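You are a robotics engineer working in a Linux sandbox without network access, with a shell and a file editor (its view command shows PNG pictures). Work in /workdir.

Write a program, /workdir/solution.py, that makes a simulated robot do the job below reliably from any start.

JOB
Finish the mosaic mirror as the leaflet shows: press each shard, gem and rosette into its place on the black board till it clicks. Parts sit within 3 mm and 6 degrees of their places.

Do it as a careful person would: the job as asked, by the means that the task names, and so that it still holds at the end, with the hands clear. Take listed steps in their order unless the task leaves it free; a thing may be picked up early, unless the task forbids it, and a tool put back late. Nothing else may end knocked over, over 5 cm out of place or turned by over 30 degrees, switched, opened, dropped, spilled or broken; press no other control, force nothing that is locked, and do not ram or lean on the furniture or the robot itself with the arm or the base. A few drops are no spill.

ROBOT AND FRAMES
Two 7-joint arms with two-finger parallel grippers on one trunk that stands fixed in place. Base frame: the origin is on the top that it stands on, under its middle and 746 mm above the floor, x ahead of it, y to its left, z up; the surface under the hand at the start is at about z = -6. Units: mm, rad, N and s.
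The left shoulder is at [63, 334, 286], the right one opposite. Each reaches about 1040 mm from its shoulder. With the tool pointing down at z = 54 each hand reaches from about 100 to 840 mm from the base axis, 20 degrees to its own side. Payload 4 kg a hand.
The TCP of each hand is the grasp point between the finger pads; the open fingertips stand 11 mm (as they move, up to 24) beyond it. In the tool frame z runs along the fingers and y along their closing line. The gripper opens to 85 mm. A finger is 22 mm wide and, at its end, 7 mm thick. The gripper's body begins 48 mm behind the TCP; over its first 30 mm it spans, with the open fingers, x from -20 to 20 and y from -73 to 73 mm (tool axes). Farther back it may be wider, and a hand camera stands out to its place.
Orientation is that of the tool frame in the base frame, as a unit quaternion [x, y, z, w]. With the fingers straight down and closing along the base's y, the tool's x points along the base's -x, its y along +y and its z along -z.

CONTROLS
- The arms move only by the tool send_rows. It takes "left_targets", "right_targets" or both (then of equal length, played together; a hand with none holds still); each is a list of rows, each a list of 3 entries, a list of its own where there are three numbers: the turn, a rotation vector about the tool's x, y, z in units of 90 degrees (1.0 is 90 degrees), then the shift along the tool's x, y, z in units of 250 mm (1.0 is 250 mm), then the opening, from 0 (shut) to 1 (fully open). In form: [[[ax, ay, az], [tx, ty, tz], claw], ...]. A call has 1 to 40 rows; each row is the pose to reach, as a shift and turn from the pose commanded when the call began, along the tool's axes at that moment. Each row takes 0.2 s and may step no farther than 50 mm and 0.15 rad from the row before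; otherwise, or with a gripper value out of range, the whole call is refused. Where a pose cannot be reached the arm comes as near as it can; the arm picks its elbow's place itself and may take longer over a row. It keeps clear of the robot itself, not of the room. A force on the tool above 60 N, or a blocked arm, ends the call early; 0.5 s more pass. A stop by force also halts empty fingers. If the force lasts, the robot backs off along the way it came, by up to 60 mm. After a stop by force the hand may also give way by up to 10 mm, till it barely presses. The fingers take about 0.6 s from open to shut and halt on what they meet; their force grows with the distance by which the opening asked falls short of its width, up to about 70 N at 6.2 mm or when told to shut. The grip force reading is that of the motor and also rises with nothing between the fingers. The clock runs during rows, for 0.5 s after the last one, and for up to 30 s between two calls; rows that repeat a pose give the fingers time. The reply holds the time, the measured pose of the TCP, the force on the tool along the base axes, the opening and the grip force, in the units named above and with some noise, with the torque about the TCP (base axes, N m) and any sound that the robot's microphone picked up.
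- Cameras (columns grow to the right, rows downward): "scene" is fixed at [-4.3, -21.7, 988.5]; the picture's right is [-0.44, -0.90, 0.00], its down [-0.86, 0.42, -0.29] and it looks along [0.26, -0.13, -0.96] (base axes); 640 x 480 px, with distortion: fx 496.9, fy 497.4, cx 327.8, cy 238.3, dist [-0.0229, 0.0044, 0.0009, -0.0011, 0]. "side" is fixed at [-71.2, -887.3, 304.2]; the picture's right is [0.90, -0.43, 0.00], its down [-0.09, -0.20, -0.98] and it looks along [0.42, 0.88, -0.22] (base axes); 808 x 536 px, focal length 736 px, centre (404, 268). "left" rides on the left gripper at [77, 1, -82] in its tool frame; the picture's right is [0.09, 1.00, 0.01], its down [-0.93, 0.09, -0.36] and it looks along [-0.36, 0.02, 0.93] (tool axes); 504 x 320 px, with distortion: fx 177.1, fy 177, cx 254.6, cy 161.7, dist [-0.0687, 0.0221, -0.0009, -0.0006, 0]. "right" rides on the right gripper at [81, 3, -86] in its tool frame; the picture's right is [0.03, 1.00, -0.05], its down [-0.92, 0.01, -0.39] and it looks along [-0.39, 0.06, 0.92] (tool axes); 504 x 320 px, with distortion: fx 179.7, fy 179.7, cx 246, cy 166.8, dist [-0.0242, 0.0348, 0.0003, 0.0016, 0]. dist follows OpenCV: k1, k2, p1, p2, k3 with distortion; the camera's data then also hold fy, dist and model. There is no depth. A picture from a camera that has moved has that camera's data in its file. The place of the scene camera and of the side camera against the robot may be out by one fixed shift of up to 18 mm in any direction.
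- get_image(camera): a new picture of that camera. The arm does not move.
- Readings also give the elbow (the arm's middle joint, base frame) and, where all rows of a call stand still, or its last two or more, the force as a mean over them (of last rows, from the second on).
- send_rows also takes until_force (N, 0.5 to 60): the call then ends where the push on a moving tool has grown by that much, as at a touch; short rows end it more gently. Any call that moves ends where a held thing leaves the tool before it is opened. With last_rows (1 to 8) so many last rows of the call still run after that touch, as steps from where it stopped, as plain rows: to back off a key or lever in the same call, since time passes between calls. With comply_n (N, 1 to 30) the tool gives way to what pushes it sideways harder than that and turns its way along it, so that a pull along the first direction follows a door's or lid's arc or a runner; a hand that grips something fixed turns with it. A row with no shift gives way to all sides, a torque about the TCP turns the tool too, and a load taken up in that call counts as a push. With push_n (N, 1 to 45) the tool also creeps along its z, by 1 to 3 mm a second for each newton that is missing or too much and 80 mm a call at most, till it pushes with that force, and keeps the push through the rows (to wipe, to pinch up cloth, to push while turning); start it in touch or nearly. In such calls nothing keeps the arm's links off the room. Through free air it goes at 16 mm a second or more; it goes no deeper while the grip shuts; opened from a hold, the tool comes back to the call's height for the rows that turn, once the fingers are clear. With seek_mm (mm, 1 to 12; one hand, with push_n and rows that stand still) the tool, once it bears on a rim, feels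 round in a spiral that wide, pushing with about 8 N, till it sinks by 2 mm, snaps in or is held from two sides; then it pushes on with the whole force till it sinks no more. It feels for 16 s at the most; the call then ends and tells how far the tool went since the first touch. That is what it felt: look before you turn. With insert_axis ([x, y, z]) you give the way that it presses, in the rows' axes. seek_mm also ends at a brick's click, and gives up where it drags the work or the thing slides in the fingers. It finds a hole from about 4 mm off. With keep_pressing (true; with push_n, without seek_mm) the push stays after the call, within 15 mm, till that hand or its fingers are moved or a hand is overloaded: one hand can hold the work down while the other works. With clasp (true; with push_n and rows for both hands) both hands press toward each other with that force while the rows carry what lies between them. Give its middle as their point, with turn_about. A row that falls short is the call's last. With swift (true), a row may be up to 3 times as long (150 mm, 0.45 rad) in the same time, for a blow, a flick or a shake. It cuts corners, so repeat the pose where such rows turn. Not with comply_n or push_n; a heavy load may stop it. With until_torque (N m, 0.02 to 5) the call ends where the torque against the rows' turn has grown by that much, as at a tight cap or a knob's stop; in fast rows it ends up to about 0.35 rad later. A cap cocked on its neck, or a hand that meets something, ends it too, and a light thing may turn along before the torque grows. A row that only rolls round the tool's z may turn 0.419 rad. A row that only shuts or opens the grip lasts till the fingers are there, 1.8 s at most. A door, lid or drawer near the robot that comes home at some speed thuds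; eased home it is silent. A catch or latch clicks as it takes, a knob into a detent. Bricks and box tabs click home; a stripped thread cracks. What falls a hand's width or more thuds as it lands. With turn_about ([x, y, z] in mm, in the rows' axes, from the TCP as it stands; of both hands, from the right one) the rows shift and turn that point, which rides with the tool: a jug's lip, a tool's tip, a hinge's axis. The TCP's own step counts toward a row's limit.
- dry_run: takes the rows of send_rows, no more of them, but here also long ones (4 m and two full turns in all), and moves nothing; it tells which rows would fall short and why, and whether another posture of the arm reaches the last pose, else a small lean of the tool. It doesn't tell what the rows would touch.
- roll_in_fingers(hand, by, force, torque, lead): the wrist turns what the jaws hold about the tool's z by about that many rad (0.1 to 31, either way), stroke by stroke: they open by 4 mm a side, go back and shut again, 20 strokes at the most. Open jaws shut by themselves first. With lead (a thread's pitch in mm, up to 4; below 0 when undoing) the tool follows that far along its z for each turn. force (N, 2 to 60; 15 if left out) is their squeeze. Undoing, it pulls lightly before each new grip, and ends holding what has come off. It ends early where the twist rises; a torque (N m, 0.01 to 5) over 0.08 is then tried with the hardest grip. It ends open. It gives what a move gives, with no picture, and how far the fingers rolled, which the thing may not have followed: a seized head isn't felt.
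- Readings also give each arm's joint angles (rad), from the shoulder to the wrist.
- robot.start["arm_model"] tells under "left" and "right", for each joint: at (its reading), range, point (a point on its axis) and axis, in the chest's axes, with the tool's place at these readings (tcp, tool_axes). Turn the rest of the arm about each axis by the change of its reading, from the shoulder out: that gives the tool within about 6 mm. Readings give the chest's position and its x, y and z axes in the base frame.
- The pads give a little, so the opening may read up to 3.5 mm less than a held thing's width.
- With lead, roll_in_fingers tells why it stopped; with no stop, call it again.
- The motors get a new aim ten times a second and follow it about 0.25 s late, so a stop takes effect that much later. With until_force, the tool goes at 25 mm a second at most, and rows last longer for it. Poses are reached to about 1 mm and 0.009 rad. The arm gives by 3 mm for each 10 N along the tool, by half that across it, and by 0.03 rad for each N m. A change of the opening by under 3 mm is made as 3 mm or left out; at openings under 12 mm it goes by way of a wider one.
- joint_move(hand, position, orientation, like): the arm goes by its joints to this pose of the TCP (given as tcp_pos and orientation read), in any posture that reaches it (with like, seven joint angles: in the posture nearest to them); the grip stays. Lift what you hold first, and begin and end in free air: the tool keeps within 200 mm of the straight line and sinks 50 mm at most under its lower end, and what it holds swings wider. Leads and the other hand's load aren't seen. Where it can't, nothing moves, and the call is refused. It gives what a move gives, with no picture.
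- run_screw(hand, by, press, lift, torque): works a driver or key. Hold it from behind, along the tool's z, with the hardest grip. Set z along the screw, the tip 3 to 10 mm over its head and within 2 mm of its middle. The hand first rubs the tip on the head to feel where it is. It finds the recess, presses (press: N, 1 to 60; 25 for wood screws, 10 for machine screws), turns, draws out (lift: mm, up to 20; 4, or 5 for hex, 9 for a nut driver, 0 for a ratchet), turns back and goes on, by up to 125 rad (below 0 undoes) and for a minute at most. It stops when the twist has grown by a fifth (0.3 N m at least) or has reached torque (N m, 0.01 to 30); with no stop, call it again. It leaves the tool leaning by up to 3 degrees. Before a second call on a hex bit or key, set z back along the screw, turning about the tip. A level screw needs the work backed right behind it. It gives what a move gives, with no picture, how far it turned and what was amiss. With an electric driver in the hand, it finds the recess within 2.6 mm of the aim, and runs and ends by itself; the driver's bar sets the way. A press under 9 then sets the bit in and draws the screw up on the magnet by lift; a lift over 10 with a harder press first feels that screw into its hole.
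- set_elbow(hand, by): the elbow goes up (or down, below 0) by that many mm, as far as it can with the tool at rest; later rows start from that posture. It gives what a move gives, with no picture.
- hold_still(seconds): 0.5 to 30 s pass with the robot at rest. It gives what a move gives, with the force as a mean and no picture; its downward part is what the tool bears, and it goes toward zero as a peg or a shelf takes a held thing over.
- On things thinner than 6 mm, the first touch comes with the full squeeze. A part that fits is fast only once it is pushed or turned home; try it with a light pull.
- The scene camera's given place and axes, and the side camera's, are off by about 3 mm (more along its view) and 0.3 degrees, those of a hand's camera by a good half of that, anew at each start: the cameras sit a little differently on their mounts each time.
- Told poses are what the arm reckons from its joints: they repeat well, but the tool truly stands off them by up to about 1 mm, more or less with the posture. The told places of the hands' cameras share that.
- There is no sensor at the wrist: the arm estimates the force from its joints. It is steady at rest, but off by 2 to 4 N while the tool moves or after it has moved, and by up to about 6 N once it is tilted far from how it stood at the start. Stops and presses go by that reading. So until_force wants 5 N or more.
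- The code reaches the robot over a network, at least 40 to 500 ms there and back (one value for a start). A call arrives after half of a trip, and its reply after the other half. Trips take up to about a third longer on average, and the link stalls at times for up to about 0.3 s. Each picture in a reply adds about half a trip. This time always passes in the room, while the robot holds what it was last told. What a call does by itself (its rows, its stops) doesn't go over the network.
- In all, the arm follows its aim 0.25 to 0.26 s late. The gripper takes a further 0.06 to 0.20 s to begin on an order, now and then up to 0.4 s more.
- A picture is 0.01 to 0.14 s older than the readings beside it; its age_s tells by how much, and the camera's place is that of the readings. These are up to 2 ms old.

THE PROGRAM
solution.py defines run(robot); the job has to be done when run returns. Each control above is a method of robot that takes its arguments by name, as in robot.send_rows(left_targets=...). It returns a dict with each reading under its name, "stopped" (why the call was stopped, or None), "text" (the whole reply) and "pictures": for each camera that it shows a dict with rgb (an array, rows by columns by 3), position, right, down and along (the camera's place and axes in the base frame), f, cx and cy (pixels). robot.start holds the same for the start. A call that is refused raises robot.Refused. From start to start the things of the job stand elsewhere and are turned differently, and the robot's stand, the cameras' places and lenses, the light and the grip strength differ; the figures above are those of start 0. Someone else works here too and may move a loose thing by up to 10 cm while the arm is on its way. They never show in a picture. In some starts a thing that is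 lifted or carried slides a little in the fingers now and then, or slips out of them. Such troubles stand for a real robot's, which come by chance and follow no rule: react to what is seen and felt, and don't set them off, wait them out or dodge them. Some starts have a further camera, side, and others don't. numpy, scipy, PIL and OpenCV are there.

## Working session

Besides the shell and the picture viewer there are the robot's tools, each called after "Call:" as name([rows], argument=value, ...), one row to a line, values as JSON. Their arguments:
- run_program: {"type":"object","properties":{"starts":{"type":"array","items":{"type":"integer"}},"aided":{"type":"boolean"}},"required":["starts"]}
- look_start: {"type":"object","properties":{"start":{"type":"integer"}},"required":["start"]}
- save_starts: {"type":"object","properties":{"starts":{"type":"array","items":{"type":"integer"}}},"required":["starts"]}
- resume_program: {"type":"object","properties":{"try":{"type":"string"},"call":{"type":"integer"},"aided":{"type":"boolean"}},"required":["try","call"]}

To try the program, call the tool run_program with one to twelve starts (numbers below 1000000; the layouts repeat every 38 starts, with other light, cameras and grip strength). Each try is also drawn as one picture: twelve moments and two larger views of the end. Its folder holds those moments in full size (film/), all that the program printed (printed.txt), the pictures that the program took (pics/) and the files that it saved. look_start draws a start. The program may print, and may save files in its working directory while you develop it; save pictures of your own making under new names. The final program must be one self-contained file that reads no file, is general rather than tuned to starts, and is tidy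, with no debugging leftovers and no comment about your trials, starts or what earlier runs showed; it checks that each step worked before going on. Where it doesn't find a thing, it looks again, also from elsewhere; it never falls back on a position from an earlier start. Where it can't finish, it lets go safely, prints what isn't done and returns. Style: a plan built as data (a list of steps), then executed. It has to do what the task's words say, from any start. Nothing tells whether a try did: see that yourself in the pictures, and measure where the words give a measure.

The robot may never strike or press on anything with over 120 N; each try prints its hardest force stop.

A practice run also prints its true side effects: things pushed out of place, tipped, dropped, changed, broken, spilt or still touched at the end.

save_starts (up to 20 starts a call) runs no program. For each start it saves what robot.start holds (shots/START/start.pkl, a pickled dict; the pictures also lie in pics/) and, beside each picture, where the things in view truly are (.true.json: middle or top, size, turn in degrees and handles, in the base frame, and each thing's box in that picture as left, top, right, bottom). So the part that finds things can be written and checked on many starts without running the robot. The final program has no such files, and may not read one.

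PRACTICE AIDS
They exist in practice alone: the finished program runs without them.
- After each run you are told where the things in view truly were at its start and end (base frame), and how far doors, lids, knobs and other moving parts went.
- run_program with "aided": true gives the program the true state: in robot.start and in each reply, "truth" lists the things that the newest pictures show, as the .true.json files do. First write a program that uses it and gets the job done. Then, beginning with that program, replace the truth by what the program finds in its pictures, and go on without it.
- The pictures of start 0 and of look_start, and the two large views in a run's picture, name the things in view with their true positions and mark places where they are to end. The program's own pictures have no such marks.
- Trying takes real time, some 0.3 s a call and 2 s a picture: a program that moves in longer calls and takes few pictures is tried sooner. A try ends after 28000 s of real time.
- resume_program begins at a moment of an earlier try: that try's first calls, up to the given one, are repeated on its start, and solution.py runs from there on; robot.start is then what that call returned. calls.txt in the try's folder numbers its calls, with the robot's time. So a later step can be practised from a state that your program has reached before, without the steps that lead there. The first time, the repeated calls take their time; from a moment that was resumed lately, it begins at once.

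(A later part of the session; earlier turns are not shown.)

```bash
cd /workdir; cat src/c_parts.py src/d_board.py
```

```text
# ---------------------------------------------------------------- the parts in pictures

SPOKES = heading(np.arange(32) * np.pi / 16)


@dataclass(eq=False)
class Sighting:
    shape: Shape
    pose: np.ndarray
    score: float = 0.0
    pressed: bool = False

    @property
    def middle(self):
        return moved(self.pose, self.shape.middle)

    @property
    def toppled(self):
        return self.shape.kind == "rosette" and tilt_of(self.pose) > 0.3

    @property
    def solid(self):
        return placed(self.shape.solid, self.pose)

    def is_over(self, points):
        return any(length((point - self.middle)[:2]) < 6 for point in points)


def best_of(sightings):
    return max(sightings, key=lambda sighting: sighting.score)


def outline_in(view, shape, pose):
    return cv2.convexHull(view.project(moved(pose, shape.vertices)).astype(np.float32))[:, 0]


def ring_colour(view, hull, *sizes):
    """The usual colour along larger or smaller copies of an outline."""
    pixels = along_lines(sides(hull), 3.0)[0]
    rings = pixels.mean(0) + np.array(sizes)[:, None, None] * (pixels - pixels.mean(0))
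    return np.median(view.colours(rings), (0, 1))


def contour(view, shape, pose, spacing):
    """Points of a part that form its outline in a view, and the outline's directions. A toppled rosette shows its pin."""
    def outline(vertices, covers=()):
        hull = cv2.convexHull(view.project(moved(pose, vertices)).astype(np.float32), returnPoints=False)[:, 0]
        lines = np.array(along_lines(sides(vertices[hull]), spacing))
        return lines[:, ~hidden_by(covers, moved(inverse(pose), view.eye), lines[0], -0.3)]

    if not Sighting(shape, pose).toppled:
        return outline(shape.vertices)
    return np.hstack([outline(shape.vertices, [shape.pin_solid]), outline(shape.pin_vertices, [shape.solid])])


def edge_marks(view, shape, pose, reach, solids=(), creases=True):
    """Where the view shows the edges of a part that is about at this pose."""
    centre = moved(pose, shape.middle)
    if moved(inverse(view.pose), centre)[2] < 30:
        return Marks()
    zoom = view.pixels_per_mm(centre)
    spacing = max(2.0, 2.0 / zoom)
    points, directions = contour(view, shape, pose, spacing)
    outer = np.ones(len(points), bool)
    lines = shape.creases(moved(inverse(pose), view.eye)) if creases and zoom > 0.8 else []
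    if lines:
        more = along_lines(lines, spacing, 1.5)
        points, directions = np.vstack([points, more[0]]), np.vstack([directions, more[1]])
        outer = np.arange(len(points)) < len(outer)
    seen = view.sees(moved(pose, points), solids)
    if not seen.any():
        return Marks()
    points, directions, outer = points[seen], directions[seen] @ pose[:3, :3].T, outer[seen]
    world = moved(pose, points)
    offsets = np.arange(-2 * reach - 2.5, 2 * reach + 2.6, 0.5)
    colours, gradients = view.profiles(world, directions, offsets)
    step, mean = colours[:, :-2] - colours[:, 2:], cv2.blur(colours, (15, 1))[:, 1:-1]
    own = ring_colour(view, outline_in(view, shape, pose), 0.25, 0.6)
    if shape.kind == "gem":
        inward = step.sum(-1) > 0
    else:
        tint = chroma(colours)
        inward = np.sum((tint[:, :-2] - tint[:, 2:]) * (chroma(own) - tint[:, -2:-1]), -1) > 0
    strength = contrast(step, mean) * np.where(inward | ~outer[:, None], 1.0, 0.4)
    found, strength = peak_offsets(strength, offsets[1:-1], reach)
    broadside = length(np.cross(directions, unit(world - view.eye)))
    weights = np.clip((strength - 0.012) / 0.04, 0, 1) * np.where(outer, 1.0, 0.5) * broadside
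    return Marks(points, gradients, np.sum(gradients * world, 1) + found, weights)


def fit_part(views, shape, pose, leeway, reaches=(3, 1.5, 1), solids=(), axes=np.eye(4)):
    """Fits a part's pose to its edges. The leeway says how freely it may shift along the axes and turn about them."""
    frame = pose_of(axes[:3, :3], moved(pose, shape.middle))
    stiffness, motion, local = 1 / np.square(leeway), np.zeros(6), inverse(frame) @ pose
    for reach in reaches:
        marks = Marks.joined(edge_marks(view, shape, pose, reach, solids, reach < 2) for view in views)
        for _ in range(3):
            misses, slopes = marks.misses(pose), marks.slopes(pose, frame @ shift(*motion[:3]))
            weights = marks.weights / (1 + (misses / (0.5 * reach)) ** 2)
            normal = slopes.T @ (slopes * weights[:, None]) + np.diag(stiffness)
            motion -= np.linalg.solve(normal, slopes.T @ (misses * weights) + stiffness * motion)
            pose = frame @ twist(motion) @ local
    return Sighting(shape, pose, outline_score(views, shape, pose, solids))


def outline_score(views, shape, pose, solids=()):
    """From 0 to about 1: how much of the part's outline the views show at this pose."""
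    shown, count = 0.0, 0
    for view in views:
        marks = edge_marks(view, shape, pose, 1.2, solids, False)
        misses = marks.misses(pose)
        weighted = marks.gradients * (marks.weights / (1 + misses ** 2))[:, None]
        misses -= marks.gradients @ np.linalg.solve(weighted.T @ marks.gradients + 2 * np.eye(3), weighted.T @ misses)
        shown, count = shown + np.sum(marks.weights * np.exp(-0.5 * (misses / 0.7) ** 2)), count + len(misses)
    return shown / max(0.85 * count, 15)


def petal_angle(views, rosette):
    """The angle from a rosette's x axis to its nearest petal."""
    marks = Marks.joined(edge_marks(view, rosette.shape, rosette.pose, 1.2) for view in views)
    outward = np.sum(marks.gradients @ rosette.pose[:3, :2] * unit(marks.points[:, :2]), 1)
    bulges = -marks.weights * outward * np.clip(marks.misses(rosette.pose), -1.2, 1.2)
    return np.angle(np.sum(bulges * np.exp(1j * PETALS * np.arctan2(marks.points[:, 1], marks.points[:, 0])))) / PETALS


def pin_shows(views, rosette):
    """From -1 to 1: how much the pin stands out from a plain underside, in the views that face it."""
    shape, pose, ratings = rosette.shape, rosette.pose, []
    pin = np.vstack([at_height(SPOKES * PIN_RADIUS * shape.scale, z) for z in (0, -shape.pin / 2)])
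    underside = at_height(np.vstack([SPOKES * radius * shape.scale for radius in (7, 8.5, 10)]), 0)

    def roughness(view, points):
        steps = 0.75 * SPOKES[::8, None]
        light = np.log(view.colours(view.project(moved(pose, points)) + steps).mean(-1) + 10)
        return np.average(np.hypot(*light[:2] - light[2:]), weights=view.sees(moved(pose, points)) + 1e-6)

    for view in views:
        eye = moved(inverse(pose), view.eye)
        if unit(eye)[2] < -0.4:
            inner, outer = roughness(view, pin), roughness(view, underside[~hidden_by([shape.pin_solid], eye, underside, 1.5)])
            ratings.append((inner - 1.5 * outer) / (inner + 1.5 * outer + 0.01))
    return np.mean(ratings or 0.0)


def colour_miss(kind, view, hull):
    """How unlike this kind of part the colour inside an outline is: about 1 where it can hardly be."""
    colour = ring_colour(view, hull, 0.25, 0.6)
    tint = chroma(colour / view.camera.grey)
    strength = length(tint)
    if kind == "gem":
        lighter = (colour.min() + 5) / (ring_colour(view, hull, 1.4).min() + 5)
        return (strength / 0.11) ** 2 + (max(1.45 - lighter, 0) / 0.3) ** 2
    hue = wrapped(np.arctan2(tint[1], tint[0]) - np.radians(HUES[kind]))
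    pale, deep = (0.08, 0.2) if kind == "pink" else (0.15, 1.0)
    return (hue / 0.85) ** 2 + (max(pale - strength, 0) / (0.75 * pale)) ** 2 + (max(strength - deep, 0) / 0.15) ** 2


def blobs(view, z, solids):
    """The outlines of patches that stand out by their colour, and could be parts at about this height."""
    rgb = cv2.GaussianBlur(view.rgb, (0, 0), 0.7) / view.camera.grey.astype(np.float32)
    tint, light = chroma(rgb), rgb.mean(-1) / np.median(rgb)
    channels = [(np.log(rgb.min(-1) + 10), 0.1), (np.log(rgb.max(-1) + 10), 0.12)]
    for direction in heading(np.radians([0, 35, 70, 130, 190, 240, 300])).astype(np.float32):
        channels += [(tint @ direction, 0.04), (tint @ direction * light, 0.07)]
    found = {}
    for channel, step in channels:
        for level in np.arange(np.percentile(channel[::4, ::4], 15), channel.max(), step):
            for border in cv2.findContours((channel > level).astype(np.uint8), cv2.RETR_LIST, cv2.CHAIN_APPROX_SIMPLE)[0]:
                area = -cv2.contourArea(border, oriented=True)
                if area > 35 and area > 0.8 * cv2.contourArea(hull := cv2.convexHull(border)):
                    found[tuple(np.array(cv2.boundingRect(hull)) // 2)] = hull[:, 0].astype(float), area
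    rated = []
    for hull, area in found.values():
        place = view.on_level((hull.min(0) + hull.max(0)) / 2, z)[0]
        if (250 < area / view.pixels_per_mm(place) ** 2 < 6500 and -50 < place[0] < 760 and abs(place[1]) < 760
                and view.sees(place[None], solids, margin=-6)[0]):
            pixels, directions = along_lines(sides(hull), 2.0)
            inside, outside = view.colours(pixels + np.array([-1.0, 2.0])[:, None, None] * directions[:, ::-1] * (1, -1))
            rated.append((np.percentile(contrast(inside - outside, (inside + outside) / 2), [15, 40]).mean(), hull, place))
    kept = []
    for rating, hull, place in sorted(rated, key=lambda entry: -entry[0]):
        extent = (hull @ SPOKES.T).max(0)
        if rating > 0.04 and all(np.abs(extent - other).max() > 2 + 4 * view.pixels_per_mm(place) for _, other in kept):
            kept.append((hull, extent))
    return [hull for hull, _ in kept]


def matches(view, hull, shape, rest):
    """The poses, turned about the vertical from a rest pose, whose outlines are like the hull, with their misses."""
    extent = (hull @ SPOKES.T).max(0) + 0.5
    middle = moved(rest, shape.middle)
    place = view.on_level(extent @ SPOKES / 16, middle[2])[0]
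    upright = abs(rest[2, 2]) > 0.99
    yaws = np.arange(0, 2 * np.pi / (len(shape.symmetries) if upright else 1) - 0.01, np.pi / 30)
    poses = np.array([shift(*place) @ turn(z=yaw) @ shift(*-middle) @ rest for yaw in yaws])
    corners = view.project(shape.vertices @ poses[:, :3, :3].transpose(0, 2, 1) + poses[:, None, :3, 3])
    misses = extent - (corners @ SPOKES.T).max(1)
    slides = misses @ SPOKES / 16
    misses = np.sqrt(np.mean((misses - slides @ SPOKES.T) ** 2, 1)) / (view.pixels_per_mm(place) + 0.3)
    best = np.flatnonzero((misses <= np.roll(misses, 1)) & (misses <= np.roll(misses, -1)) & (misses < 2.4))
    return [(misses[k], shift(*view.on_level(view.project(place) + slides[k], place[2])[0] - place) @ poses[k]) for k in best]


def fit_held(view, shape, expected, tool):
    """Finds a part between the pads. The more freely it must have slid there, the better its edges have to show it."""
    frame = pose_of(level_axes(tool)[:3, :3], moved(expected, shape.middle))

    def tried(x, z, pitch, give, doubt):
        start = frame @ shift(x, 0, z) @ turn(y=pitch) @ inverse(frame) @ expected
        pose = fit_part([view], shape, start, (give[0], 0.3, give[1], 1e-4, give[2], 0.003), (3, 2, 1.5), axes=frame).pose
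        outline, marks = (edge_marks(view, shape, pose, 1.5, creases=creases) for creases in (False, True))
        outer = np.arange(len(marks.values)) < len(outline.values)
        shown = marks.weights * np.where(outer, 1, 2) * np.exp(-0.5 * (marks.misses(pose) / 0.9) ** 2)
        endwise = np.abs(unit(marks.gradients @ frame[:3, :2])[:, 0]) > 0.4
        ahead = moved(inverse(frame) @ expected, marks.points)[:, 0] > 0
        groups = [outer & endwise & ahead, outer & endwise & ~ahead, outer & ~endwise] + [~outer] * (not shape.pin)
        slide = untwist(inverse(frame) @ pose @ inverse(expected) @ frame)
        doubt += 0.004 * length(slide[:3]) + 0.02 * max(slide[2], 0) + 0.2 * abs(slide[4])
        return Sighting(shape, pose, np.mean([shown[group].sum() / max(group.sum(), 3) for group in groups]) - doubt)

    options = [tried(0, 0, 0, (0.2, 0.03, 1e-4), 0.0)]
    options += [tried(0, z, 0, (0.2, 2, 1e-4), 0.03) for z in (-2, -5, -8)]
    options += [tried(x, 0, 0, (2, 0.03, 1e-4), 0.06) for x in range(-18, 19, 4)]
    if not shape.pin:
        options += [tried(x, z, pitch, (2, 1, 0.01), 0.14)
                    for x, z, pitch in itertools.product((-6, 0, 6), (-5, 0), (-0.4, -0.2, 0, 0.2, 0.4))]
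    return best_of(options)


# ---------------------------------------------------------------- the board

RIM_OUTLINES = [polygon(RING_APOTHEM, 8)] + [grown(np.array(GEM), RIM_GAP)[::-1, ::-1] + (x, 0) for x in (-GEM_X, GEM_X)]


class Board:
    """The board's pose and size, and the parts that sit in it, as (shape, seat) pairs."""
    HOLES = at_height(rectangle(2 * HOLE_X, 2 * HOLE_Y), 0)
    RIMS = along_lines([line for outline in RIM_OUTLINES for line in sides(outline)], 5.0, 3.0)
    DIVIDERS = along_lines([sides(grown(np.array(cell), RIM_GAP))[1] for cell in SHARDS.values()], 5.0, 7.0)

    def __init__(self, pose, scale, seated=()):
        self.pose, self.scale, self.seated = pose, scale, list(seated)

    @property
    def sized(self):
        return self.pose @ np.diag([self.scale] * 3 + [1])

    @property
    def holes(self):
        return moved(self.sized, self.HOLES)

    @property
    def table(self):
        return self.pose[2, 3] - BOARD_SIZE[2] * self.scale

    @property
    def row(self):
        """The frame on the table under the board whose y runs along the row of trays."""
        return shift(*self.pose[:2, 3], self.table) @ turn(z=wrapped(4 * yaw_of(self.pose)) / 4)

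    def mosaic(self):
        return [placed(shape.solid, self.pose @ seat) for shape, seat in self.seated]

    def solids(self):
        layers = [(rectangle(*BOARD_SIZE[:2]), 0), (polygon(MIRROR_APOTHEM, 8), MIRROR_HEIGHT)]
        layers += [(grown(outline, 1), RIM_HEIGHT) for outline in RIM_OUTLINES]
        layers.append((rectangle(36, 30) + (0, BOARD_SIZE[1] / 2 + 9), 0))
        return [placed(prism(outline * self.scale, -50, z * self.scale), self.pose) for outline, z in layers] + self.mosaic()

    @classmethod
    def search(cls, view):
        """The board that best explains the thin bright lines on a dark ground in this view."""
        grid, z = Plan2D((60, -520), (640, 520), 2.0), 12.0
        colours, seen = grid.picture(view, z)
        light = np.log(colours[..., :2].mean(-1) + 10)
        ground = cv2.morphologyEx(light, cv2.MORPH_OPEN, np.ones((5, 5), np.uint8))
        dark = np.clip((np.median(ground[seen]) - ground) / 0.3, 0, 1)
        lines = cv2.GaussianBlur((np.minimum(light - ground, 0.4) * dark * seen).astype(np.float32), (0, 0), 1.2)
        lines -= cv2.GaussianBlur(lines, (0, 0), 4)
        points = np.vstack([cls.RIMS[0], cls.DIVIDERS[0]])[::2]
        options = []
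        for scale, yaw in itertools.product(np.arange(0.86, 1.08, 0.03), np.radians(np.arange(0, 360, 4))):
            sums = grid.sums(lines, scale * points @ turn(z=yaw)[:2, :2].T)
            options.append((sums.max(), *grid.points.reshape(-1, 2)[sums.argmax()], yaw, scale))
        _, x, y, yaw, scale = max(options)
        return cls(shift(x, y, z - 2) @ turn(z=yaw), scale)

    def rim_marks(self, view, rims, reach, solids=()):
        points, directions = at_height(rims[0], RIM_HEIGHT * 0.6), at_height(rims[1], 0)
        seen = view.sees(moved(self.sized, points), solids, margin=3.0, border=6)
        if not seen.any():
            return Marks()
        points, world = points[seen], moved(self.sized, points[seen])
        offsets = np.arange(-2 * reach - 7, 2 * reach + 7.1, 0.5)
        colours, gradients = view.profiles(world, directions[seen] @ self.pose[:3, :3].T, offsets)
        warm = 0.3 * colours[..., 0] + 0.7 * colours[..., 1]
        gold = (warm - colours[..., 2]) / (warm + colours[..., 2] + 12)
        gold = np.tanh(cv2.morphologyEx(gold, cv2.MORPH_TOPHAT, np.ones((1, 21), np.uint8)) / 0.25)
        found, strength = peak_offsets(cv2.GaussianBlur(gold, (17, 1), 2.6), offsets, reach)
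        weights = np.clip((strength - 0.12) / 0.2, 0, 1)
        return Marks(points, gradients, np.sum(gradients * world, 1) + found, weights)

    def hole_marks(self, view, reach, solids=()):
        spokes = at_height(heading(np.arange(12) * np.pi / 6), 0)
        points = (self.HOLES[:, None] + HOLE_RADIUS * spokes).reshape(-1, 3)
        directions = np.tile(np.cross(spokes, (0, 0, 1)), (4, 1)) @ self.pose[:3, :3].T
        seen = view.sees(moved(self.sized, points), solids, margin=2.0)
        if not seen.any():
            return Marks()
        points, world = points[seen], moved(self.sized, points[seen])
        offsets = np.arange(-2 * reach - 2, 2 * reach + 2.1, 0.5)
        colours, gradients = view.profiles(world, directions[seen], offsets)
        light = colours.mean(-1)
        rise = (light[:, 2:] - light[:, :-2]) / (np.median(light[:, -4:], 1)[:, None] + 5)
        found, strength = peak_offsets(rise, offsets[1:-1], reach)
        return Marks(points, gradients, np.sum(gradients * world, 1) + found, 3 * np.clip((strength - 0.08) / 0.1, 0, 1))

    def marks(self, view, reach, solids=()):
        """Sightings of the gold rims, the holes and the seated parts."""
        mosaic = self.mosaic()
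        found = [self.rim_marks(view, rims, reach, [*solids, *mosaic]) for rims in (self.RIMS, self.DIVIDERS)]
        found.append(self.hole_marks(view, reach, [*solids, *mosaic]))
        for k, (shape, seat) in enumerate(self.seated):
            edges = edge_marks(view, shape, self.pose @ seat, reach, [*solids, *mosaic[:k], *mosaic[k + 1:]], False)
            found.append(replace(edges, points=moved(seat, edges.points) / self.scale, weights=0.15 * edges.weights))
        return Marks.joined(found)

    def agreement(self, views, solids=()):
        """The share of the marks that the views show where this board has them."""
        marks = Marks.joined(self.marks(view, 2.5, solids) for view in views)
        near = np.abs(marks.misses(self.sized)) < 1.3 + length(marks.gradients)
        return np.sum(near & (marks.weights > 0.1)) / max(len(marks.values), 30)

    def fitted(self, views, reaches, solids=(), leeway=(30, 30, 10, 0.2, 0.05), cameras=()):
        """The board after a fit to the views, within a leeway in x, y, z, yaw and size.

        The mounts of the given cameras are corrected in the same fit.
        """
        board, total = self, np.zeros(5)
        stiffness = 1 / np.concatenate([leeway, *[camera.leeway for camera in cameras]]) ** 2
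        for reach in reaches:
            sightings = [(view, view.pose, board.marks(view, reach, solids)) for view in views]
            for _ in range(4):
                normal = np.diag(stiffness)
                pull = -stiffness * np.concatenate([total, *[camera.mount for camera in cameras]])
                for view, then, marks in sightings:
                    back = then @ inverse(view.pose)
                    seen = back @ board.sized
                    misses, slopes = marks.misses(seen), np.zeros((len(marks.values), len(pull)))
                    slopes[:, :4] = marks.slopes(seen, back @ board.pose)[:, [0, 1, 2, 5]]
                    slopes[:, 4] = np.sum(marks.gradients * (marks.points @ board.pose[:3, :3].T), 1)
                    for k, camera in enumerate(cameras):
                        if camera is view.camera:
                            slopes[:, 5 + 6 * k:11 + 6 * k] = -marks.slopes(seen, then)
                    weights = marks.weights / (1 + (misses / (0.4 * reach)) ** 2)
                    normal += slopes.T @ (slopes * weights[:, None])
                    pull -= slopes.T @ (misses * weights)
                step = np.linalg.solve(normal, pull)
                total += step[:5]
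                board = Board(board.pose @ shift(*step[:3]) @ turn(z=step[3]), board.scale + step[4], self.seated)
                for k, camera in enumerate(cameras):
                    camera.mount += step[5 + 6 * k:11 + 6 * k]
        return board

    def right_way_round(self, views):
        """This board or its half turn, whichever the views agree with."""
        options = [self, Board(self.pose @ turn(z=np.pi), self.scale, self.seated)]
        return max(options, key=lambda board: board.agreement(views))

    def slid(self, views, solids=(), reaches=(5, 3, 2, 1.5)):
        """The board after a fit in which it only slides on the table."""
        return self.fitted(views, reaches, solids, (5, 5, 1e-3, 0.02, 1e-6))
```

```bash
cd /workdir; cat src/e_room.py src/f_arm.py
```

```text
# ---------------------------------------------------------------- the things around the board

TUB_HEIGHT, CLOTH_HEIGHT, LAMP_HEIGHT = 98.0, 130.0, 320.0
LEAFLET_WIDTH, LEAFLET_LEAN = 420.0, np.radians(62)


def stepped(image, cells, axis):
    return np.roll(image, -cells, axis)


def edginess(colours, _, axis):
    colours = cv2.blur(colours, (1, 7) if axis else (7, 1))
    return np.tanh(contrast(stepped(colours, 1, axis) - stepped(colours, -1, axis), colours) / 0.08)


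def ridginess(colours, _, axis):
    light = np.log(cv2.blur(colours.mean(-1), (1, 7) if axis else (7, 1)) + 10)
    return np.tanh(np.maximum(light - np.maximum(stepped(light, 4, axis), stepped(light, -4, axis)), 0) / 0.1)


def paper_edge(colours, seen, axis):
    blue = np.log(cv2.blur(colours[..., 2], (3, 3)) + 10)
    paper = np.clip((blue - np.percentile(blue[seen], 35) - 0.1) / 0.35, 0, 1)
    return np.tanh(np.maximum(stepped(blue, 2, axis) - stepped(blue, -2, axis), 0) / 0.25) * stepped(paper, 3, axis)


def find_moved_board(views, board, solids):
    """The board, found by its outline around where it was."""
    grid = Plan2D((-340, -340), (340, 340), 2.0, board.pose)
    _, pose = grid.best_place(views, sides(rectangle(*BOARD_SIZE[:2]) * board.scale), edginess, [0.0],
                              np.radians(np.arange(-60, 60, 1.5)), (-140, -140), (140, 140))
    return Board(pose, board.scale, board.seated).slid(views, solids)


def find_trays(views, board):
    """The poses of the trays' tops."""
    trays = []
    for side in (1, -1):
        grid = Plan2D((-340, -300), (400, 300), 2.0, board.row @ shift(y=side * 330))
        lines = sides(rectangle(*TRAY_SIZE[:2]) * board.scale)
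        score, pose = grid.best_place(views, lines, edginess, [TRAY_SIZE[2] * board.scale],
                                      np.radians(np.arange(-25, 25.1, 1)), (-180, -145), (240, 145))
        trays += [pose] * bool(score > 0.4)
    return trays


def find_tubs(views, board):
    """Solids over the laundry tubs, the table's ends and what stands beyond, from the rims' corners nearest to the board."""
    solids = []
    for mirror in (np.eye(4), np.diag([1, -1, 1, 1])):
        grid = Plan2D((-240, 280), (460, 740), 2.0, board.row @ mirror)
        score, pose = grid.best_place(views, [((15, 0), (240, 0)), ((0, 15), (0, 160))], ridginess, (78, 84, 90, 96),
                                      np.radians(np.arange(-6, 6.1, 1.5)), (-220, 300), (210, 570))
        pose[2, 3] = board.table
        if score > 0.25:
            solids += [placed(box((-7, -7, -50), (320, 240, TUB_HEIGHT)), pose),
                       placed(box((30, 25, -50), (300, 240, CLOTH_HEIGHT)), pose),
                       placed(box((-400, 180, -50), (500, 600, 4)), pose),
                       placed(box((-200, 250, -50), (500, 600, LAMP_HEIGHT)), pose)]
    return solids


def find_leaflet(views, board):
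    """A solid over the leaflet's stand, from the lower edge of the paper."""
    half = LEAFLET_WIDTH / 2
    grid = Plan2D((60, -460), (440, 460), 2.0, board.row)
    _, pose = grid.best_place(views, [((0, -half), (0, half))], paper_edge, [1.0], np.radians(np.arange(-20, 20.1, 1)),
                              (100, -220), (380, 220))
    slope = (-np.sin(LEAFLET_LEAN), 0, np.cos(LEAFLET_LEAN), -3)
    return placed(np.vstack([slope, box((-50, -half - 12, -50), (300, half + 12, 275))]), pose)


@dataclass
class Bench:
    """What is known about the work: the board, the trays, what stands around them, and the parts."""
    POST = [prism(polygon(52, 8), -50, 140), box((0, -36, 80), (80, 36, 135)), box((-250, -40, 0), (35, 40, 1200))]
    board: Board
    shapes: dict = field(default_factory=dict)
    trays: list = field(default_factory=list)
    fixtures: list = field(default_factory=list)
    loose: list = field(default_factory=list)
    sockets: list = field(default_factory=list)  # the holes in the trays in which the rosettes stood

    def with_part(self, old, new):
        return replace(self, loose=[new if part is old else part for part in self.loose])

    def survey(self, views):
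        """Finds the trays, the tubs and the leaflet. The trays tell how each camera shows grey."""
        self.shapes = self.shapes or {kind: Shape(kind, self.board.scale) for kind in [*HUES, "gem"]}
        before, self.trays = self.trays, find_trays(views, self.board)
        for old, new in itertools.product(before, self.trays):
            if length((new - old)[:3, 3]) < 150:
                self.sockets = [moved(new @ inverse(old), hole) if length(hole - old[:3, 3]) < 200 else hole for hole in self.sockets]
        self.fixtures = find_tubs(views, self.board) + [find_leaflet(views, self.board)]
        patch = at_height(np.mgrid[-100:101:20, -80:81:20].reshape(2, -1).T, 0)
        points = np.vstack([moved(tray, patch) for tray in self.trays or [self.board.pose]])
        for camera in {view.camera for view in views}:
            colours = np.vstack([view.colours(view.project(points)[None])[0][view.sees(points, self.fixtures)]
                                 for view in views if view.camera is camera])
            if len(colours) > 30:
                camera.grey = np.median((colours + 1) / (colours.mean(1, keepdims=True) + 1), 0)

    def supports(self):
        """The solids that parts may lie on."""
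        tray = prism(rectangle(*TRAY_SIZE[:2]) * self.board.scale, -50, 0)
        table = np.array([(0, 0, 1, -self.board.table)])
        return [table] + [placed(tray, pose) for pose in self.trays] + self.board.solids()

    def solids(self, without=None):
        return self.supports() + [part.solid for part in self.loose if part is not without] + self.fixtures + self.POST

    def level(self, points):
        """The height of the supports under these points."""
        return np.max([np.where(gap_to(solid[:-2], points) <= 0, -solid[-1, 3], self.board.table)
                       for solid in self.supports()[1:]], 0)

    def wanted(self):
        """The shapes of all parts that are not yet in the board."""
        return [shape for shape in self.shapes.values()
                for _ in range(len(shape.seats) - sum(done is shape for done, _ in self.board.seated))]

    def settled(self, shape, pose, nudge):
        """How a part that is about at this pose would come to rest, with its weight nudged to one side."""
        for _ in range(3):
            points, centre = moved(pose, shape.skin), moved(pose, shape.middle)
            x, y = (points[:, :2] - centre[:2] - nudge).T
            drop, *lean = linprog([1, 0, 0], np.column_stack([-np.ones(len(x)), -y, x]), points[:, 2] - self.level(points),
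                                  bounds=[(None, None), (-0.3, 0.3), (-0.3, 0.3)]).x
            pose = shift(*centre) @ shift(z=drop) @ turn(*lean) @ shift(*-centre) @ pose
            if length(lean) < 0.02:
                break
        return pose

    def views_of(self, views, shape, pose, share):
        return [view for view in views if view.sees(moved(pose, shape.skin), self.fixtures).mean() > share]

    def fit_tile(self, views, shape, pose, reaches):
        """Fits a shard or a gem to the views: lying flat, or in each way in which it could lean there."""
        def fit(start, give, reaches=(2.5, 1.5, 1)):
            return fit_part(views, shape, start, (20, 20, 12 * give, give, give, 0.5), reaches)

        rough = fit(pose, 0.01, reaches).pose
        levels = self.level(moved(rough, shape.skin))
        uneven = np.ptp(levels) > 2
        rests = [shift(*rough[:2, 3], levels.max()) @ turn(z=yaw_of(rough))]
        options = [fit(rests[0], 1e-4)]
        options[0].score -= 0.15 * (self.level(options[0].middle + at_height(5 * SPOKES, 0)).max() < levels.max() - 4)
        for nudge in 7 * SPOKES[::4] if uneven else [np.zeros(2)]:
            rest = self.settled(shape, rough, nudge)
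            if not any(shape.alike(rest, other, 5, 0.08) for other in rests):
                rests.append(rest)
                rest = self.settled(shape, fit(rest, 0.002).pose, nudge) if uneven else rest
                options.append(fit(rest, 0.01 if tilt_of(rest) > 0.02 else 1e-4))
                options[-1].score -= 0.04 * (tilt_of(rest) > 0.02)
        if 0.3 < best_of(options).score < 0.65:
            options.append(fit(fit(rough, 0.1, reaches).pose, 0.1))
            options[-1].score -= 0.2
        return best_of(options)

    def fit_rosette(self, views, shape, pose, reaches):
        """Fits a rosette to the views: with its pin in a hole, or in each way in which it could lie outside of one."""
        def fit(rest, yaw, level):
            start = shift(*rough.middle[:2], level) @ turn(z=yaw) @ shift(-moved(rest, shape.middle)[0]) @ rest
            return fit_part(views, shape, start, (20, 20, 1e-3, 1e-4, 1e-4, 0.01 + 0.3 * abs(rest[2, 0])), (2.5, 1.5, 1))

        rough = fit_part(views, shape, pose, (20, 20, 0.5, 1e-4, 1e-4, 0.01), reaches)
        level = self.level(rough.middle)
        at_hole = len(self.sockets) < len(shape.seats) or rough.is_over([*self.sockets, *self.board.holes])
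        sunk = fit(np.eye(4), yaw_of(pose), level)
        if rough.score < 0.25 or at_hole and sunk.score > 0.8:
            return sunk
        options = [fit(rest, yaw, level) for rest in shape.rests
                   for yaw in yaw_of(level_axes(pose)) + np.arange(8 if abs(rest[2, 2]) < 0.99 else 1) * np.pi / 4]
        for option in sorted(options, key=lambda option: -option.score)[:3]:
            leeway = (20, 20, 5, 1e-4, 1e-4 + 0.05 * abs(option.pose[2, 0]), 0.1)
            options.append(fit_part(views, shape, option.pose, leeway, axes=level_axes(option.pose)))
            options[-1].score -= 0.08
        for option in options:
            if tilt_of(option.pose) > 3:
                option.score *= 1 + np.clip(3 * pin_shows(views, option), -0.3, 0.7)
        lying = best_of(options)
        return sunk if sunk.score - lying.score > (-0.1 if at_hole else 0.15) else lying

    def refit(self, views, shape, pose, reaches=(4, 2.5), share=0.6):
        """Fits a loose part that is about at this pose to the nearest views that show this share of it."""
        views = sorted(self.views_of(views, shape, pose, share), key=lambda view: length(view.eye - pose[:3, 3]))[:4]
        if not views:
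            return Sighting(shape, pose)
        best = (self.fit_rosette if shape.pin else self.fit_tile)(views, shape, pose, reaches)
        best.score -= 0.3 * np.median([colour_miss(shape.kind, view, outline_in(view, shape, best.pose)) for view in views])
        return best

    def inspect(self, views, part):
        """Fits a part to close views, also turned by quarters, and tells whether it is still there."""
        shape, away = part.shape, unit((part.middle - views[-1].eye) * (1, 1, 0))
        share = 0.6 if self.views_of(views, shape, part.pose, 0.65) else 0.25
        options = [self.refit(views, shape, shift(*by * away) @ part.pose, (2,), share) for by in (0, -3, 3)]
        best = best_of(options + [self.refit(views, shape, part.pose, (7, 4, 2.5), share)])
        if shape.pin and not best.toppled:
            best.pose = best.pose @ turn(z=petal_angle(views, best))
        if not shape.pin and shape.radius < 36:
            turns = [shift(*shape.middle) @ turn(z=k * np.pi / 2) @ shift(*-shape.middle) for k in (1, 2, 3)]
            best = best_of([best] + [self.refit(views, shape, best.pose @ quarter) for quarter in turns
                                     if not shape.alike(quarter, np.eye(4), 1, 0.1)])
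        if best.score > 0.45:
            part.pose, part.score = best.pose, best.score
        return best.score > 0.45

    def guesses(self, views, shapes):
        """Shapes and poses that may explain the blobs in the views: a few for each place."""
        found = []
        for view in views:
            for hull in blobs(view, self.board.table + 16, self.fixtures):
                place = view.on_level(hull.mean(0), self.board.table + 18)[0]
                if any(gap_to(solid, place) < 0 for solid in self.board.mosaic()):
                    continue
                for shape in shapes:
                    unlike = colour_miss(shape.kind, view, hull)
                    if unlike < 1.2:
                        found += [(miss + unlike + 0.5 * (rest[2, 3] > 0), shape, pose)
                                  for rest in [np.eye(4)] + shape.rests[1:3]
                                  for miss, pose in matches(view, hull, shape, shift(z=self.level(place)) @ rest)]
        kept = []
        for _, shape, pose in sorted(found, key=lambda entry: entry[0]):
            near = [(other, at) for other, at in kept if length(at[:2, 3] - pose[:2, 3]) < 18]
            same = [at for other, at in near if other is shape]
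            if len(near) < 6 and not (shape.pin and len(same) > 1) and not any(shape.alike(at, pose, 5, 0.3) for at in same):
                kept.append((shape, pose))
        return kept

    def locate(self, views):
        """Finds the loose parts anew. Those that were known and are out of these views are kept."""
        wanted = self.wanted()
        sightings = [self.refit(views, part.shape, part.pose) if self.views_of(views, part.shape, part.pose, 0.9)
                     else Sighting(part.shape, part.pose, min(part.score, 0.55)) for part in self.loose]
        sightings += [self.refit(views, shape, pose) for shape, pose in self.guesses(views, set(wanted))]
        places = []
        for sighting in sorted(sightings, key=lambda s: -s.score):
            done = [moved(self.board.pose @ seat, shape.middle) for shape, seat in self.board.seated if shape is sighting.shape]
            if sighting.score > 0.4 and not sighting.is_over(done):
                place = next((place for place in places if gap_to(sighting.solid, place[0].middle) < 6), None)
                places.append([sighting]) if place is None else place.append(sighting)
        table = [[next((s for s in place if s.shape is shape), None) for shape in wanted] for place in places]
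        scores = np.reshape([[s.score - 0.35 if s else 0 for s in row] for row in table], (len(places), len(wanted)))
        self.loose = [table[i][j] for i, j in zip(*linear_sum_assignment(scores, maximize=True)) if table[i][j]]
        if len(self.sockets) < len(Board.HOLES):
            self.sockets = [part.pose[:3, 3] for part in self.loose if part.shape.pin]


# ---------------------------------------------------------------- the arms

DOWN = turn(y=np.pi)
WRIST = (0.0, 0.0, -309.5)
NEAREST_WRIST, FARTHEST_WRIST, MOST_LEAN = 252.0, 718.0, 0.95
LOWEST_ELBOW, PARK_BEARING = 365.0, 0.7
GRIPPED_PUSH, HARDEST_PUSH = 50.0, 56.0


class Setback(Exception):
    """A step did not work out; it may be tried again."""


class NoWay(Setback):
    """An arm has no free way to a pose, and has not moved."""


def between(start, end, step=45.0):
    """Poses from just after the start to the end, near enough together to be rows."""
    motion = untwist(inverse(start) @ end)
< truncated lines 272-286 >
... Arm:
    """One arm with its gripper and its camera. It adds the clicks and pops that it hears to a list of sounds."""

    def __init__(self, robot, side, sounds):
        self.robot, self.side, self.sounds = robot, side, sounds
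        start, model = robot.start, robot.start["arm_model"][side]
        chest = pose_of(np.transpose(start["chest axes"]), start["chest position"])
        self.rest, self.limits = np.array(model["at"]), np.transpose(model["range"])
        self.pivots, self.axes = moved(chest, model["point"]), np.array(model["axis"]) @ chest[:3, :3].T
        self.rest_tool = chest @ pose_of(np.transpose(model["tool_axes"]), model["tcp"])
        self.shoulder = np.array([*self.pivots[0, :2], self.pivots[1, 2]])
        self.outward = np.sign(self.shoulder[1])
        self.read(start)
        self.aim, self.opening = self.tool, FULL_OPENING
        self.camera = Camera((3, 3, 3, 0.004, 0.004, 0.004))
        self.bracket = inverse(self.tool) @ View(start["pictures"][side], self.camera).told
        self.hulls, self.parked = {}, False
        self.column = [placed(prism(polygon(radius, 12), low, high), shift(*self.shoulder[:2]))
                       for radius, low, high in ((52, -50, 130), (63, 130, 335), (80, 335, 760))]

    def read(self, reply):
        value = lambda name: np.array(reply[f"{self.side}_{name}"], float)
        self.tool = pose_of(Rotation.from_quat(value("orientation")).as_matrix(), value("tcp_pos"))
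        self.joints, self.force, self.width = value("joint angles"), value("contact_force"), float(value("grip_width"))

    @property
    def clicked(self):
        return bool(self.sounds) and self.sounds[-1] != "pop"

    # -- kinematics

    def forward(self, joints):
        """The tool's pose, and the joints' places and axes."""
        chain, pivots, axes = np.eye(4), np.zeros((7, 3)), np.zeros((7, 3))
        for k, angle in enumerate(joints - self.rest):
            pivots[k], axes[k] = moved(chain, self.pivots[k]), chain[:3, :3] @ self.axes[k]
            step = turn(*self.axes[k] * angle)
            step[:3, 3] = self.pivots[k] - step[:3, :3] @ self.pivots[k]
            chain = chain @ step
        return chain @ self.rest_tool, pivots, axes

    def joints_along(self, joints, poses):
        """The joint angles after following these poses with the least motion, or None if the arm can't.

        The elbow has to stay above what stands on and beside the table.
        """
        low, high = np.minimum(self.limits[0] + 0.02, joints), np.maximum(self.limits[1] - 0.02, joints)
        lowest = min(self.forward(joints)[1][3, 2] - 5, LOWEST_ELBOW)
        for pose in poses:
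            before = joints
            for _ in range(8):
                tool, pivots, axes = self.forward(joints)
                spin = cv2.Rodrigues(pose[:3, :3] @ tool[:3, :3].T)[0][:, 0]
                miss = np.concatenate([(pose[:3, 3] - tool[:3, 3]) / 300, spin])
                if length(miss) < 0.004:
                    break
                slopes = np.hstack([np.cross(axes, tool[:3, 3] - pivots) / 300, axes])
                joints = np.clip(joints + slopes @ np.linalg.solve(slopes.T @ slopes + 1e-4 * np.eye(6), miss), low, high)
            else:
                return None
            if np.abs(joints - before).max() > 0.6 or pivots[3, 2] < lowest:
                return None
        return joints

    def strain(self, tools):
        """How awkward these poses are: 0 for an easy one, infinite for one out of range."""
        wrists = tools[..., :3, :3] @ WRIST + tools[..., :3, 3] - self.shoulder
        reach, lean = length(wrists), np.arccos(np.clip(-tools[..., 2, 2], -1, 1))
        spin = wrapped(np.arctan2(tools[..., 0, 1], -tools[..., 1, 1]) - np.arctan2(wrists[..., 1], wrists[..., 0]))
        strain = 2 * lean + 0.1 * np.abs(spin) + np.maximum(np.abs(spin) - 2.2, 0) * 3
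        strain += np.maximum(285 - reach, 0) / 30 + np.maximum(reach - 660, 0) / 40
        return np.where((reach > NEAREST_WRIST) & (reach < FARTHEST_WRIST) & (lean < MOST_LEAN + 0.05), strain, np.inf)

    def stance(self, tool):
        """A pose as the arm sees it: the wrist's bearing and distance, and the tool's height, lean and spin."""
        wrist = moved(tool, WRIST) - self.shoulder
        bearing = np.arctan2(wrist[1], wrist[0])
        upright = turn(z=-bearing) @ tool @ turn(x=np.pi)
        lean = unit(np.cross((0, 0, 1), upright[:3, 2])) * tilt_of(upright)
        return np.array([bearing, length(wrist[:2]), tool[2, 3], lean[0], lean[1], yaw_of(turn(*-lean) @ upright)])

    def from_stance(self, stance):
        bearing, distance, height, lean_x, lean_y, spin = stance
        wrist = shift(*self.shoulder) @ turn(z=bearing) @ shift(distance)
        tool = wrist @ turn(lean_x, lean_y) @ turn(z=spin) @ turn(x=np.pi) @ shift(z=-WRIST[2])
        return shift(z=height - tool[2, 3]) @ tool

    def above(self, point, height, spin):
        """The upright pose at this height over a point, or as near to that as is easy for the arm."""
        away = point[:2] - self.shoulder[:2]
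        rise = height - WRIST[2] - self.shoulder[2]
        distance = np.clip(length(away), 270 if height < 150 else 215, np.sqrt(690 ** 2 - rise ** 2))
        return self.from_stance([np.arctan2(away[1], away[0]), distance, height, 0, 0, spin])

    def sweeps(self, start, end):
        """Ways to swing round the shoulder from one pose to another: one for each sense of the tool's spin."""
        a, b = self.stance(start), self.stance(end)
        for extra in (0, -2 * np.pi * np.sign(b[5] - a[5])):
            change = b - a + (0, 0, 0, 0, 0, extra)
            if abs(change[5]) > 6.0:
                continue
            fine = [self.from_stance(a + change * k / 8) for k in range(9)]
            steps = np.array([untwist(inverse(p) @ q) for p, q in zip(fine, fine[1:])])
            count = int(8 * max(length(steps[:, :3]).max() / 44, length(steps[:, 3:]).max() / 0.135)) + 1
            yield [self.from_stance(a + change * k / count) for k in range(1, count + 1)]

    def hull(self, opening):
        """Points on the hand, in the tool's frame: those of the fingertips, and those of all that is behind them."""
        opening = round(opening)
        if opening not in self.hulls:
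            boxes = gripper_boxes(opening)
            tips = np.vstack([surface_points(*corners, 5.5) for corners in boxes[:4]])
            rest = [surface_points(*corners, 22) for corners in boxes[4:-1]]
            rest.append(moved(self.bracket, surface_points((-14, -14, -27), (14, 14, 2), 30)))
            rest.append(surface_points((30, -46, -185), (80, 46, -145), 48))
            rest += [at_height(polygon(40 if z > -150 else 46, 10), z) for z in range(-75, -360, -40)]
            self.hulls[opening] = tips, np.vstack(rest)
        return self.hulls[opening]

    def clearance(self, tools, opening, solids, load=np.zeros((0, 3))):
        """For each of these poses, the least room between the solids and the hand with its load."""
        tips, rest = self.hull(opening)
        points = np.vstack([load, tips, rest])
        spare = np.where(np.arange(len(points)) < len(points) - len(rest), 0.0, 4.0)
        tools = np.reshape(tools, (-1, 4, 4))
        world = (points @ tools[:, :3, :3].transpose(0, 2, 1) + tools[:, None, :3, 3]).astype(np.float32)
        return np.min(gap_to_any(solids, world) - spare, axis=1)

    def routes(self, start, joints, goal, solids, opening, load=np.zeros((0, 3))):
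        """Free ways from one pose to another, the lowest first, each with the joint angles at its end.

        They rise straight up, or else forward, away from the robot's own columns.
        """
        ends = np.array([start, goal])
        room, low = np.minimum(self.clearance(ends, opening, solids, load), 4.0), ends[:, 2, 3].min()
        if room[1] < 1.0:
            return
        for ahead, height in ((0, 0), (0, 15), (0, 35), (0, 70), (0, 130), (0, 220), (35, 35), (70, 90)):
            first, last = (shift(ahead, 0, low + height - pose[2, 3]) @ pose if pose[2, 3] < low + height else pose for pose in ends)
            for sweep in self.sweeps(first, last):
                poses = through([start, first, first, *sweep, last, goal])
                fine = np.array(through([start, *poses], 16))
                away = length((fine[:, None, :3, 3] - ends[:, :3, 3]) / (100, 100, 300))
                needed = np.min(room - 1 + (8 - room) * away, 1, initial=7)
                if np.all(self.clearance(fine, opening, solids, load) > needed):
                    after = self.joints_along(joints, poses)
                    if after is not None:
                        yield poses, after

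    def can_pass(self, station, goal, solids, opening):
        """Whether the arm has room at a station, and gets there and on to the goal."""
        if self.strain(station) == np.inf or self.clearance(station, opening, solids)[0] < 6:
            return False
        return any(any(self.routes(station, joints, goal, solids, opening))
                   for _, joints in itertools.islice(self.routes(self.aim, self.joints, station, solids, opening), 1))

    def travel(self, goal, solids, opening=None, load=np.zeros((0, 3))):
        widest = max(self.width, opening or 0)
        for poses, _ in itertools.islice(self.routes(self.aim, self.joints, goal, solids, widest, load), 6):
            if self.can_follow(poses):
                return self.follow(poses, opening)
        raise NoWay(f"the {self.side} arm finds no way")

    def solids(self):
        """Boxes round the arm's links and hand, as it stands."""
        _, pivots, _ = self.forward(self.joints)
        ends = [(*self.shoulder[:2], -20), self.shoulder, pivots[3], moved(self.tool, WRIST)]
        solids = [placed(box((-46, -75, -356), (100, 75, 25)), self.tool)]
        for a, b in zip(np.array(ends), ends[1:]):
            z = unit(b - a)
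            x = unit(np.cross(z, (0.6, 0.8, 0.01)))
            solids.append(placed(prism(polygon(48, 12), -30, length(b - a) + 45), pose_of(np.array([x, np.cross(z, x), z]).T, a)))
        return solids

    # -- motion

    def rows(self, poses, opening):
        """Rows for the poses. Each rotation vector carries on from the one before, also past half a turn."""
        rows, last = [], np.zeros(3)
        for pose in poses:
            motion = untwist(inverse(self.aim) @ pose)
            last = min((motion[3:] + k * 2 * np.pi * unit(motion[3:]) for k in (0, -1)), key=lambda v: length(v - last))
            rows.append([(last / (np.pi / 2)).tolist(), (motion[:3] / 250).tolist(), float(np.clip(opening / FULL_OPENING, 0, 1))])
        return {f"{self.side}_targets": rows}

    def can_follow(self, *legs):
        """Asks the robot whether it reaches all the poses of these legs, one after the other."""
        some = [leg[k] for leg in legs for k in np.unique(np.linspace(len(leg) - 1, 0, 40 // len(legs)).round().astype(int))]
        try:
            return "every row is in reach" in self.robot.dry_run(**self.rows(some, self.opening))["text"]
        except self.robot.Refused:
            return False

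    def play(self, poses, opening=None, pushing=False, **options):
        """Sends one call of rows and gives back why it stopped early, if it did.

        Rows count from the commanded pose, the aim. That is where the tool is, unless it pushes on something.
        """
        self.opening, self.parked = self.opening if opening is None else opening, False
        reply = self.robot.send_rows(**self.rows(poses, self.opening), **options)
        self.read(reply)
        self.sounds += re.findall("snap|click|pop", str(reply.get("heard")))
        trouble = reply["stopped"] or ("out of reach" if "out of reach" in reply["text"] else None)
        self.aim = poses[-1] if pushing and not trouble else self.tool
        return trouble

    def follow(self, poses, opening=None, rest=1):
        poses = poses + poses[-1:] * rest
        for first in range(0, len(poses), 40):
            trouble = self.play(poses[first:first + 40], opening)
            if trouble:
                raise Setback(f"the {self.side} arm did not get there: {trouble}")

    def go(self, pose, opening=None, step=20.0, rest=1):
        self.follow(between(self.aim, pose, step), opening, rest)

    def feel(self, pose, force, opening=None):
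        """Moves slowly toward a pose and tells whether it met something on the way."""
        trouble = self.play(between(self.aim, pose, 4.0), opening, until_force=force)
        if trouble == "out of reach":
            raise Setback(f"the {self.side} arm cannot reach")
        return trouble is not None

    def seek(self, width):
        """Feels round for the hole that the held part's pin has just missed."""
        self.play([self.aim] * 2, push_n=12, seek_mm=width, insert_axis=(-self.aim[2, :3]).tolist())

    def wipe(self, pose):
        """Goes slowly to a pose, with a light push on what is under the fingertips."""
        self.play([self.aim] * 3 + between(self.aim, pose, 4.0), push_n=10)

    def press(self, idle, most):
        """Pushes straight down, harder and harder, till something clicks, then eases off. Idle is the reading in free air."""
        for _ in range(10):
            push = self.force - idle
            if self.clicked or push[2] > most - 2:
                break
            deeper = shift(*np.clip(push[:2] / 8, -1.5, 1.5), -min((most - push[2]) / 3.5 + 0.5, 10))
            if self.play(between(self.aim, deeper @ self.aim, 3.0) + [deeper @ self.aim], pushing=True):
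                break
        self.go(self.tool, step=8.0)

    def park(self, solids):
        """Goes up and out of the other arm's and the scene camera's way, with the elbow straight over the shoulder."""
        if not self.parked:
            pose = self.from_stance([self.outward * PARK_BEARING, 262, 450, 0, 0, 0])
            try:
                self.travel(pose, solids, FULL_OPENING)
            except NoWay:
                self.play(between(self.aim, self.above(self.tool[:3, 3], 400, self.stance(self.tool)[5])))
                if self.tool[2, 3] < 350:
                    raise
            if abs(wrapped(self.joints[2])) > 0.25 or length((self.tool - pose)[:3, 3]) > 20:
                like = [-PARK_BEARING, -0.12, 0, self.joints[3], 0, self.joints[5], 0]
                self.read(self.robot.joint_move(hand=self.side, position=pose[:3, 3].tolist(), like=like,
                                                orientation=Rotation.from_matrix(pose[:3, :3]).as_quat().tolist()))
            self.aim, self.parked = self.tool, True

    def grip(self, opening):
        self.follow([self.aim], opening, rest=0)

    def look(self):
        picture = self.robot.get_image(camera=self.side)["pictures"][self.side]
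        return View(picture, self.camera, [placed(box(*b), self.tool) for b in gripper_boxes(min(self.width, FULL_OPENING))])
```

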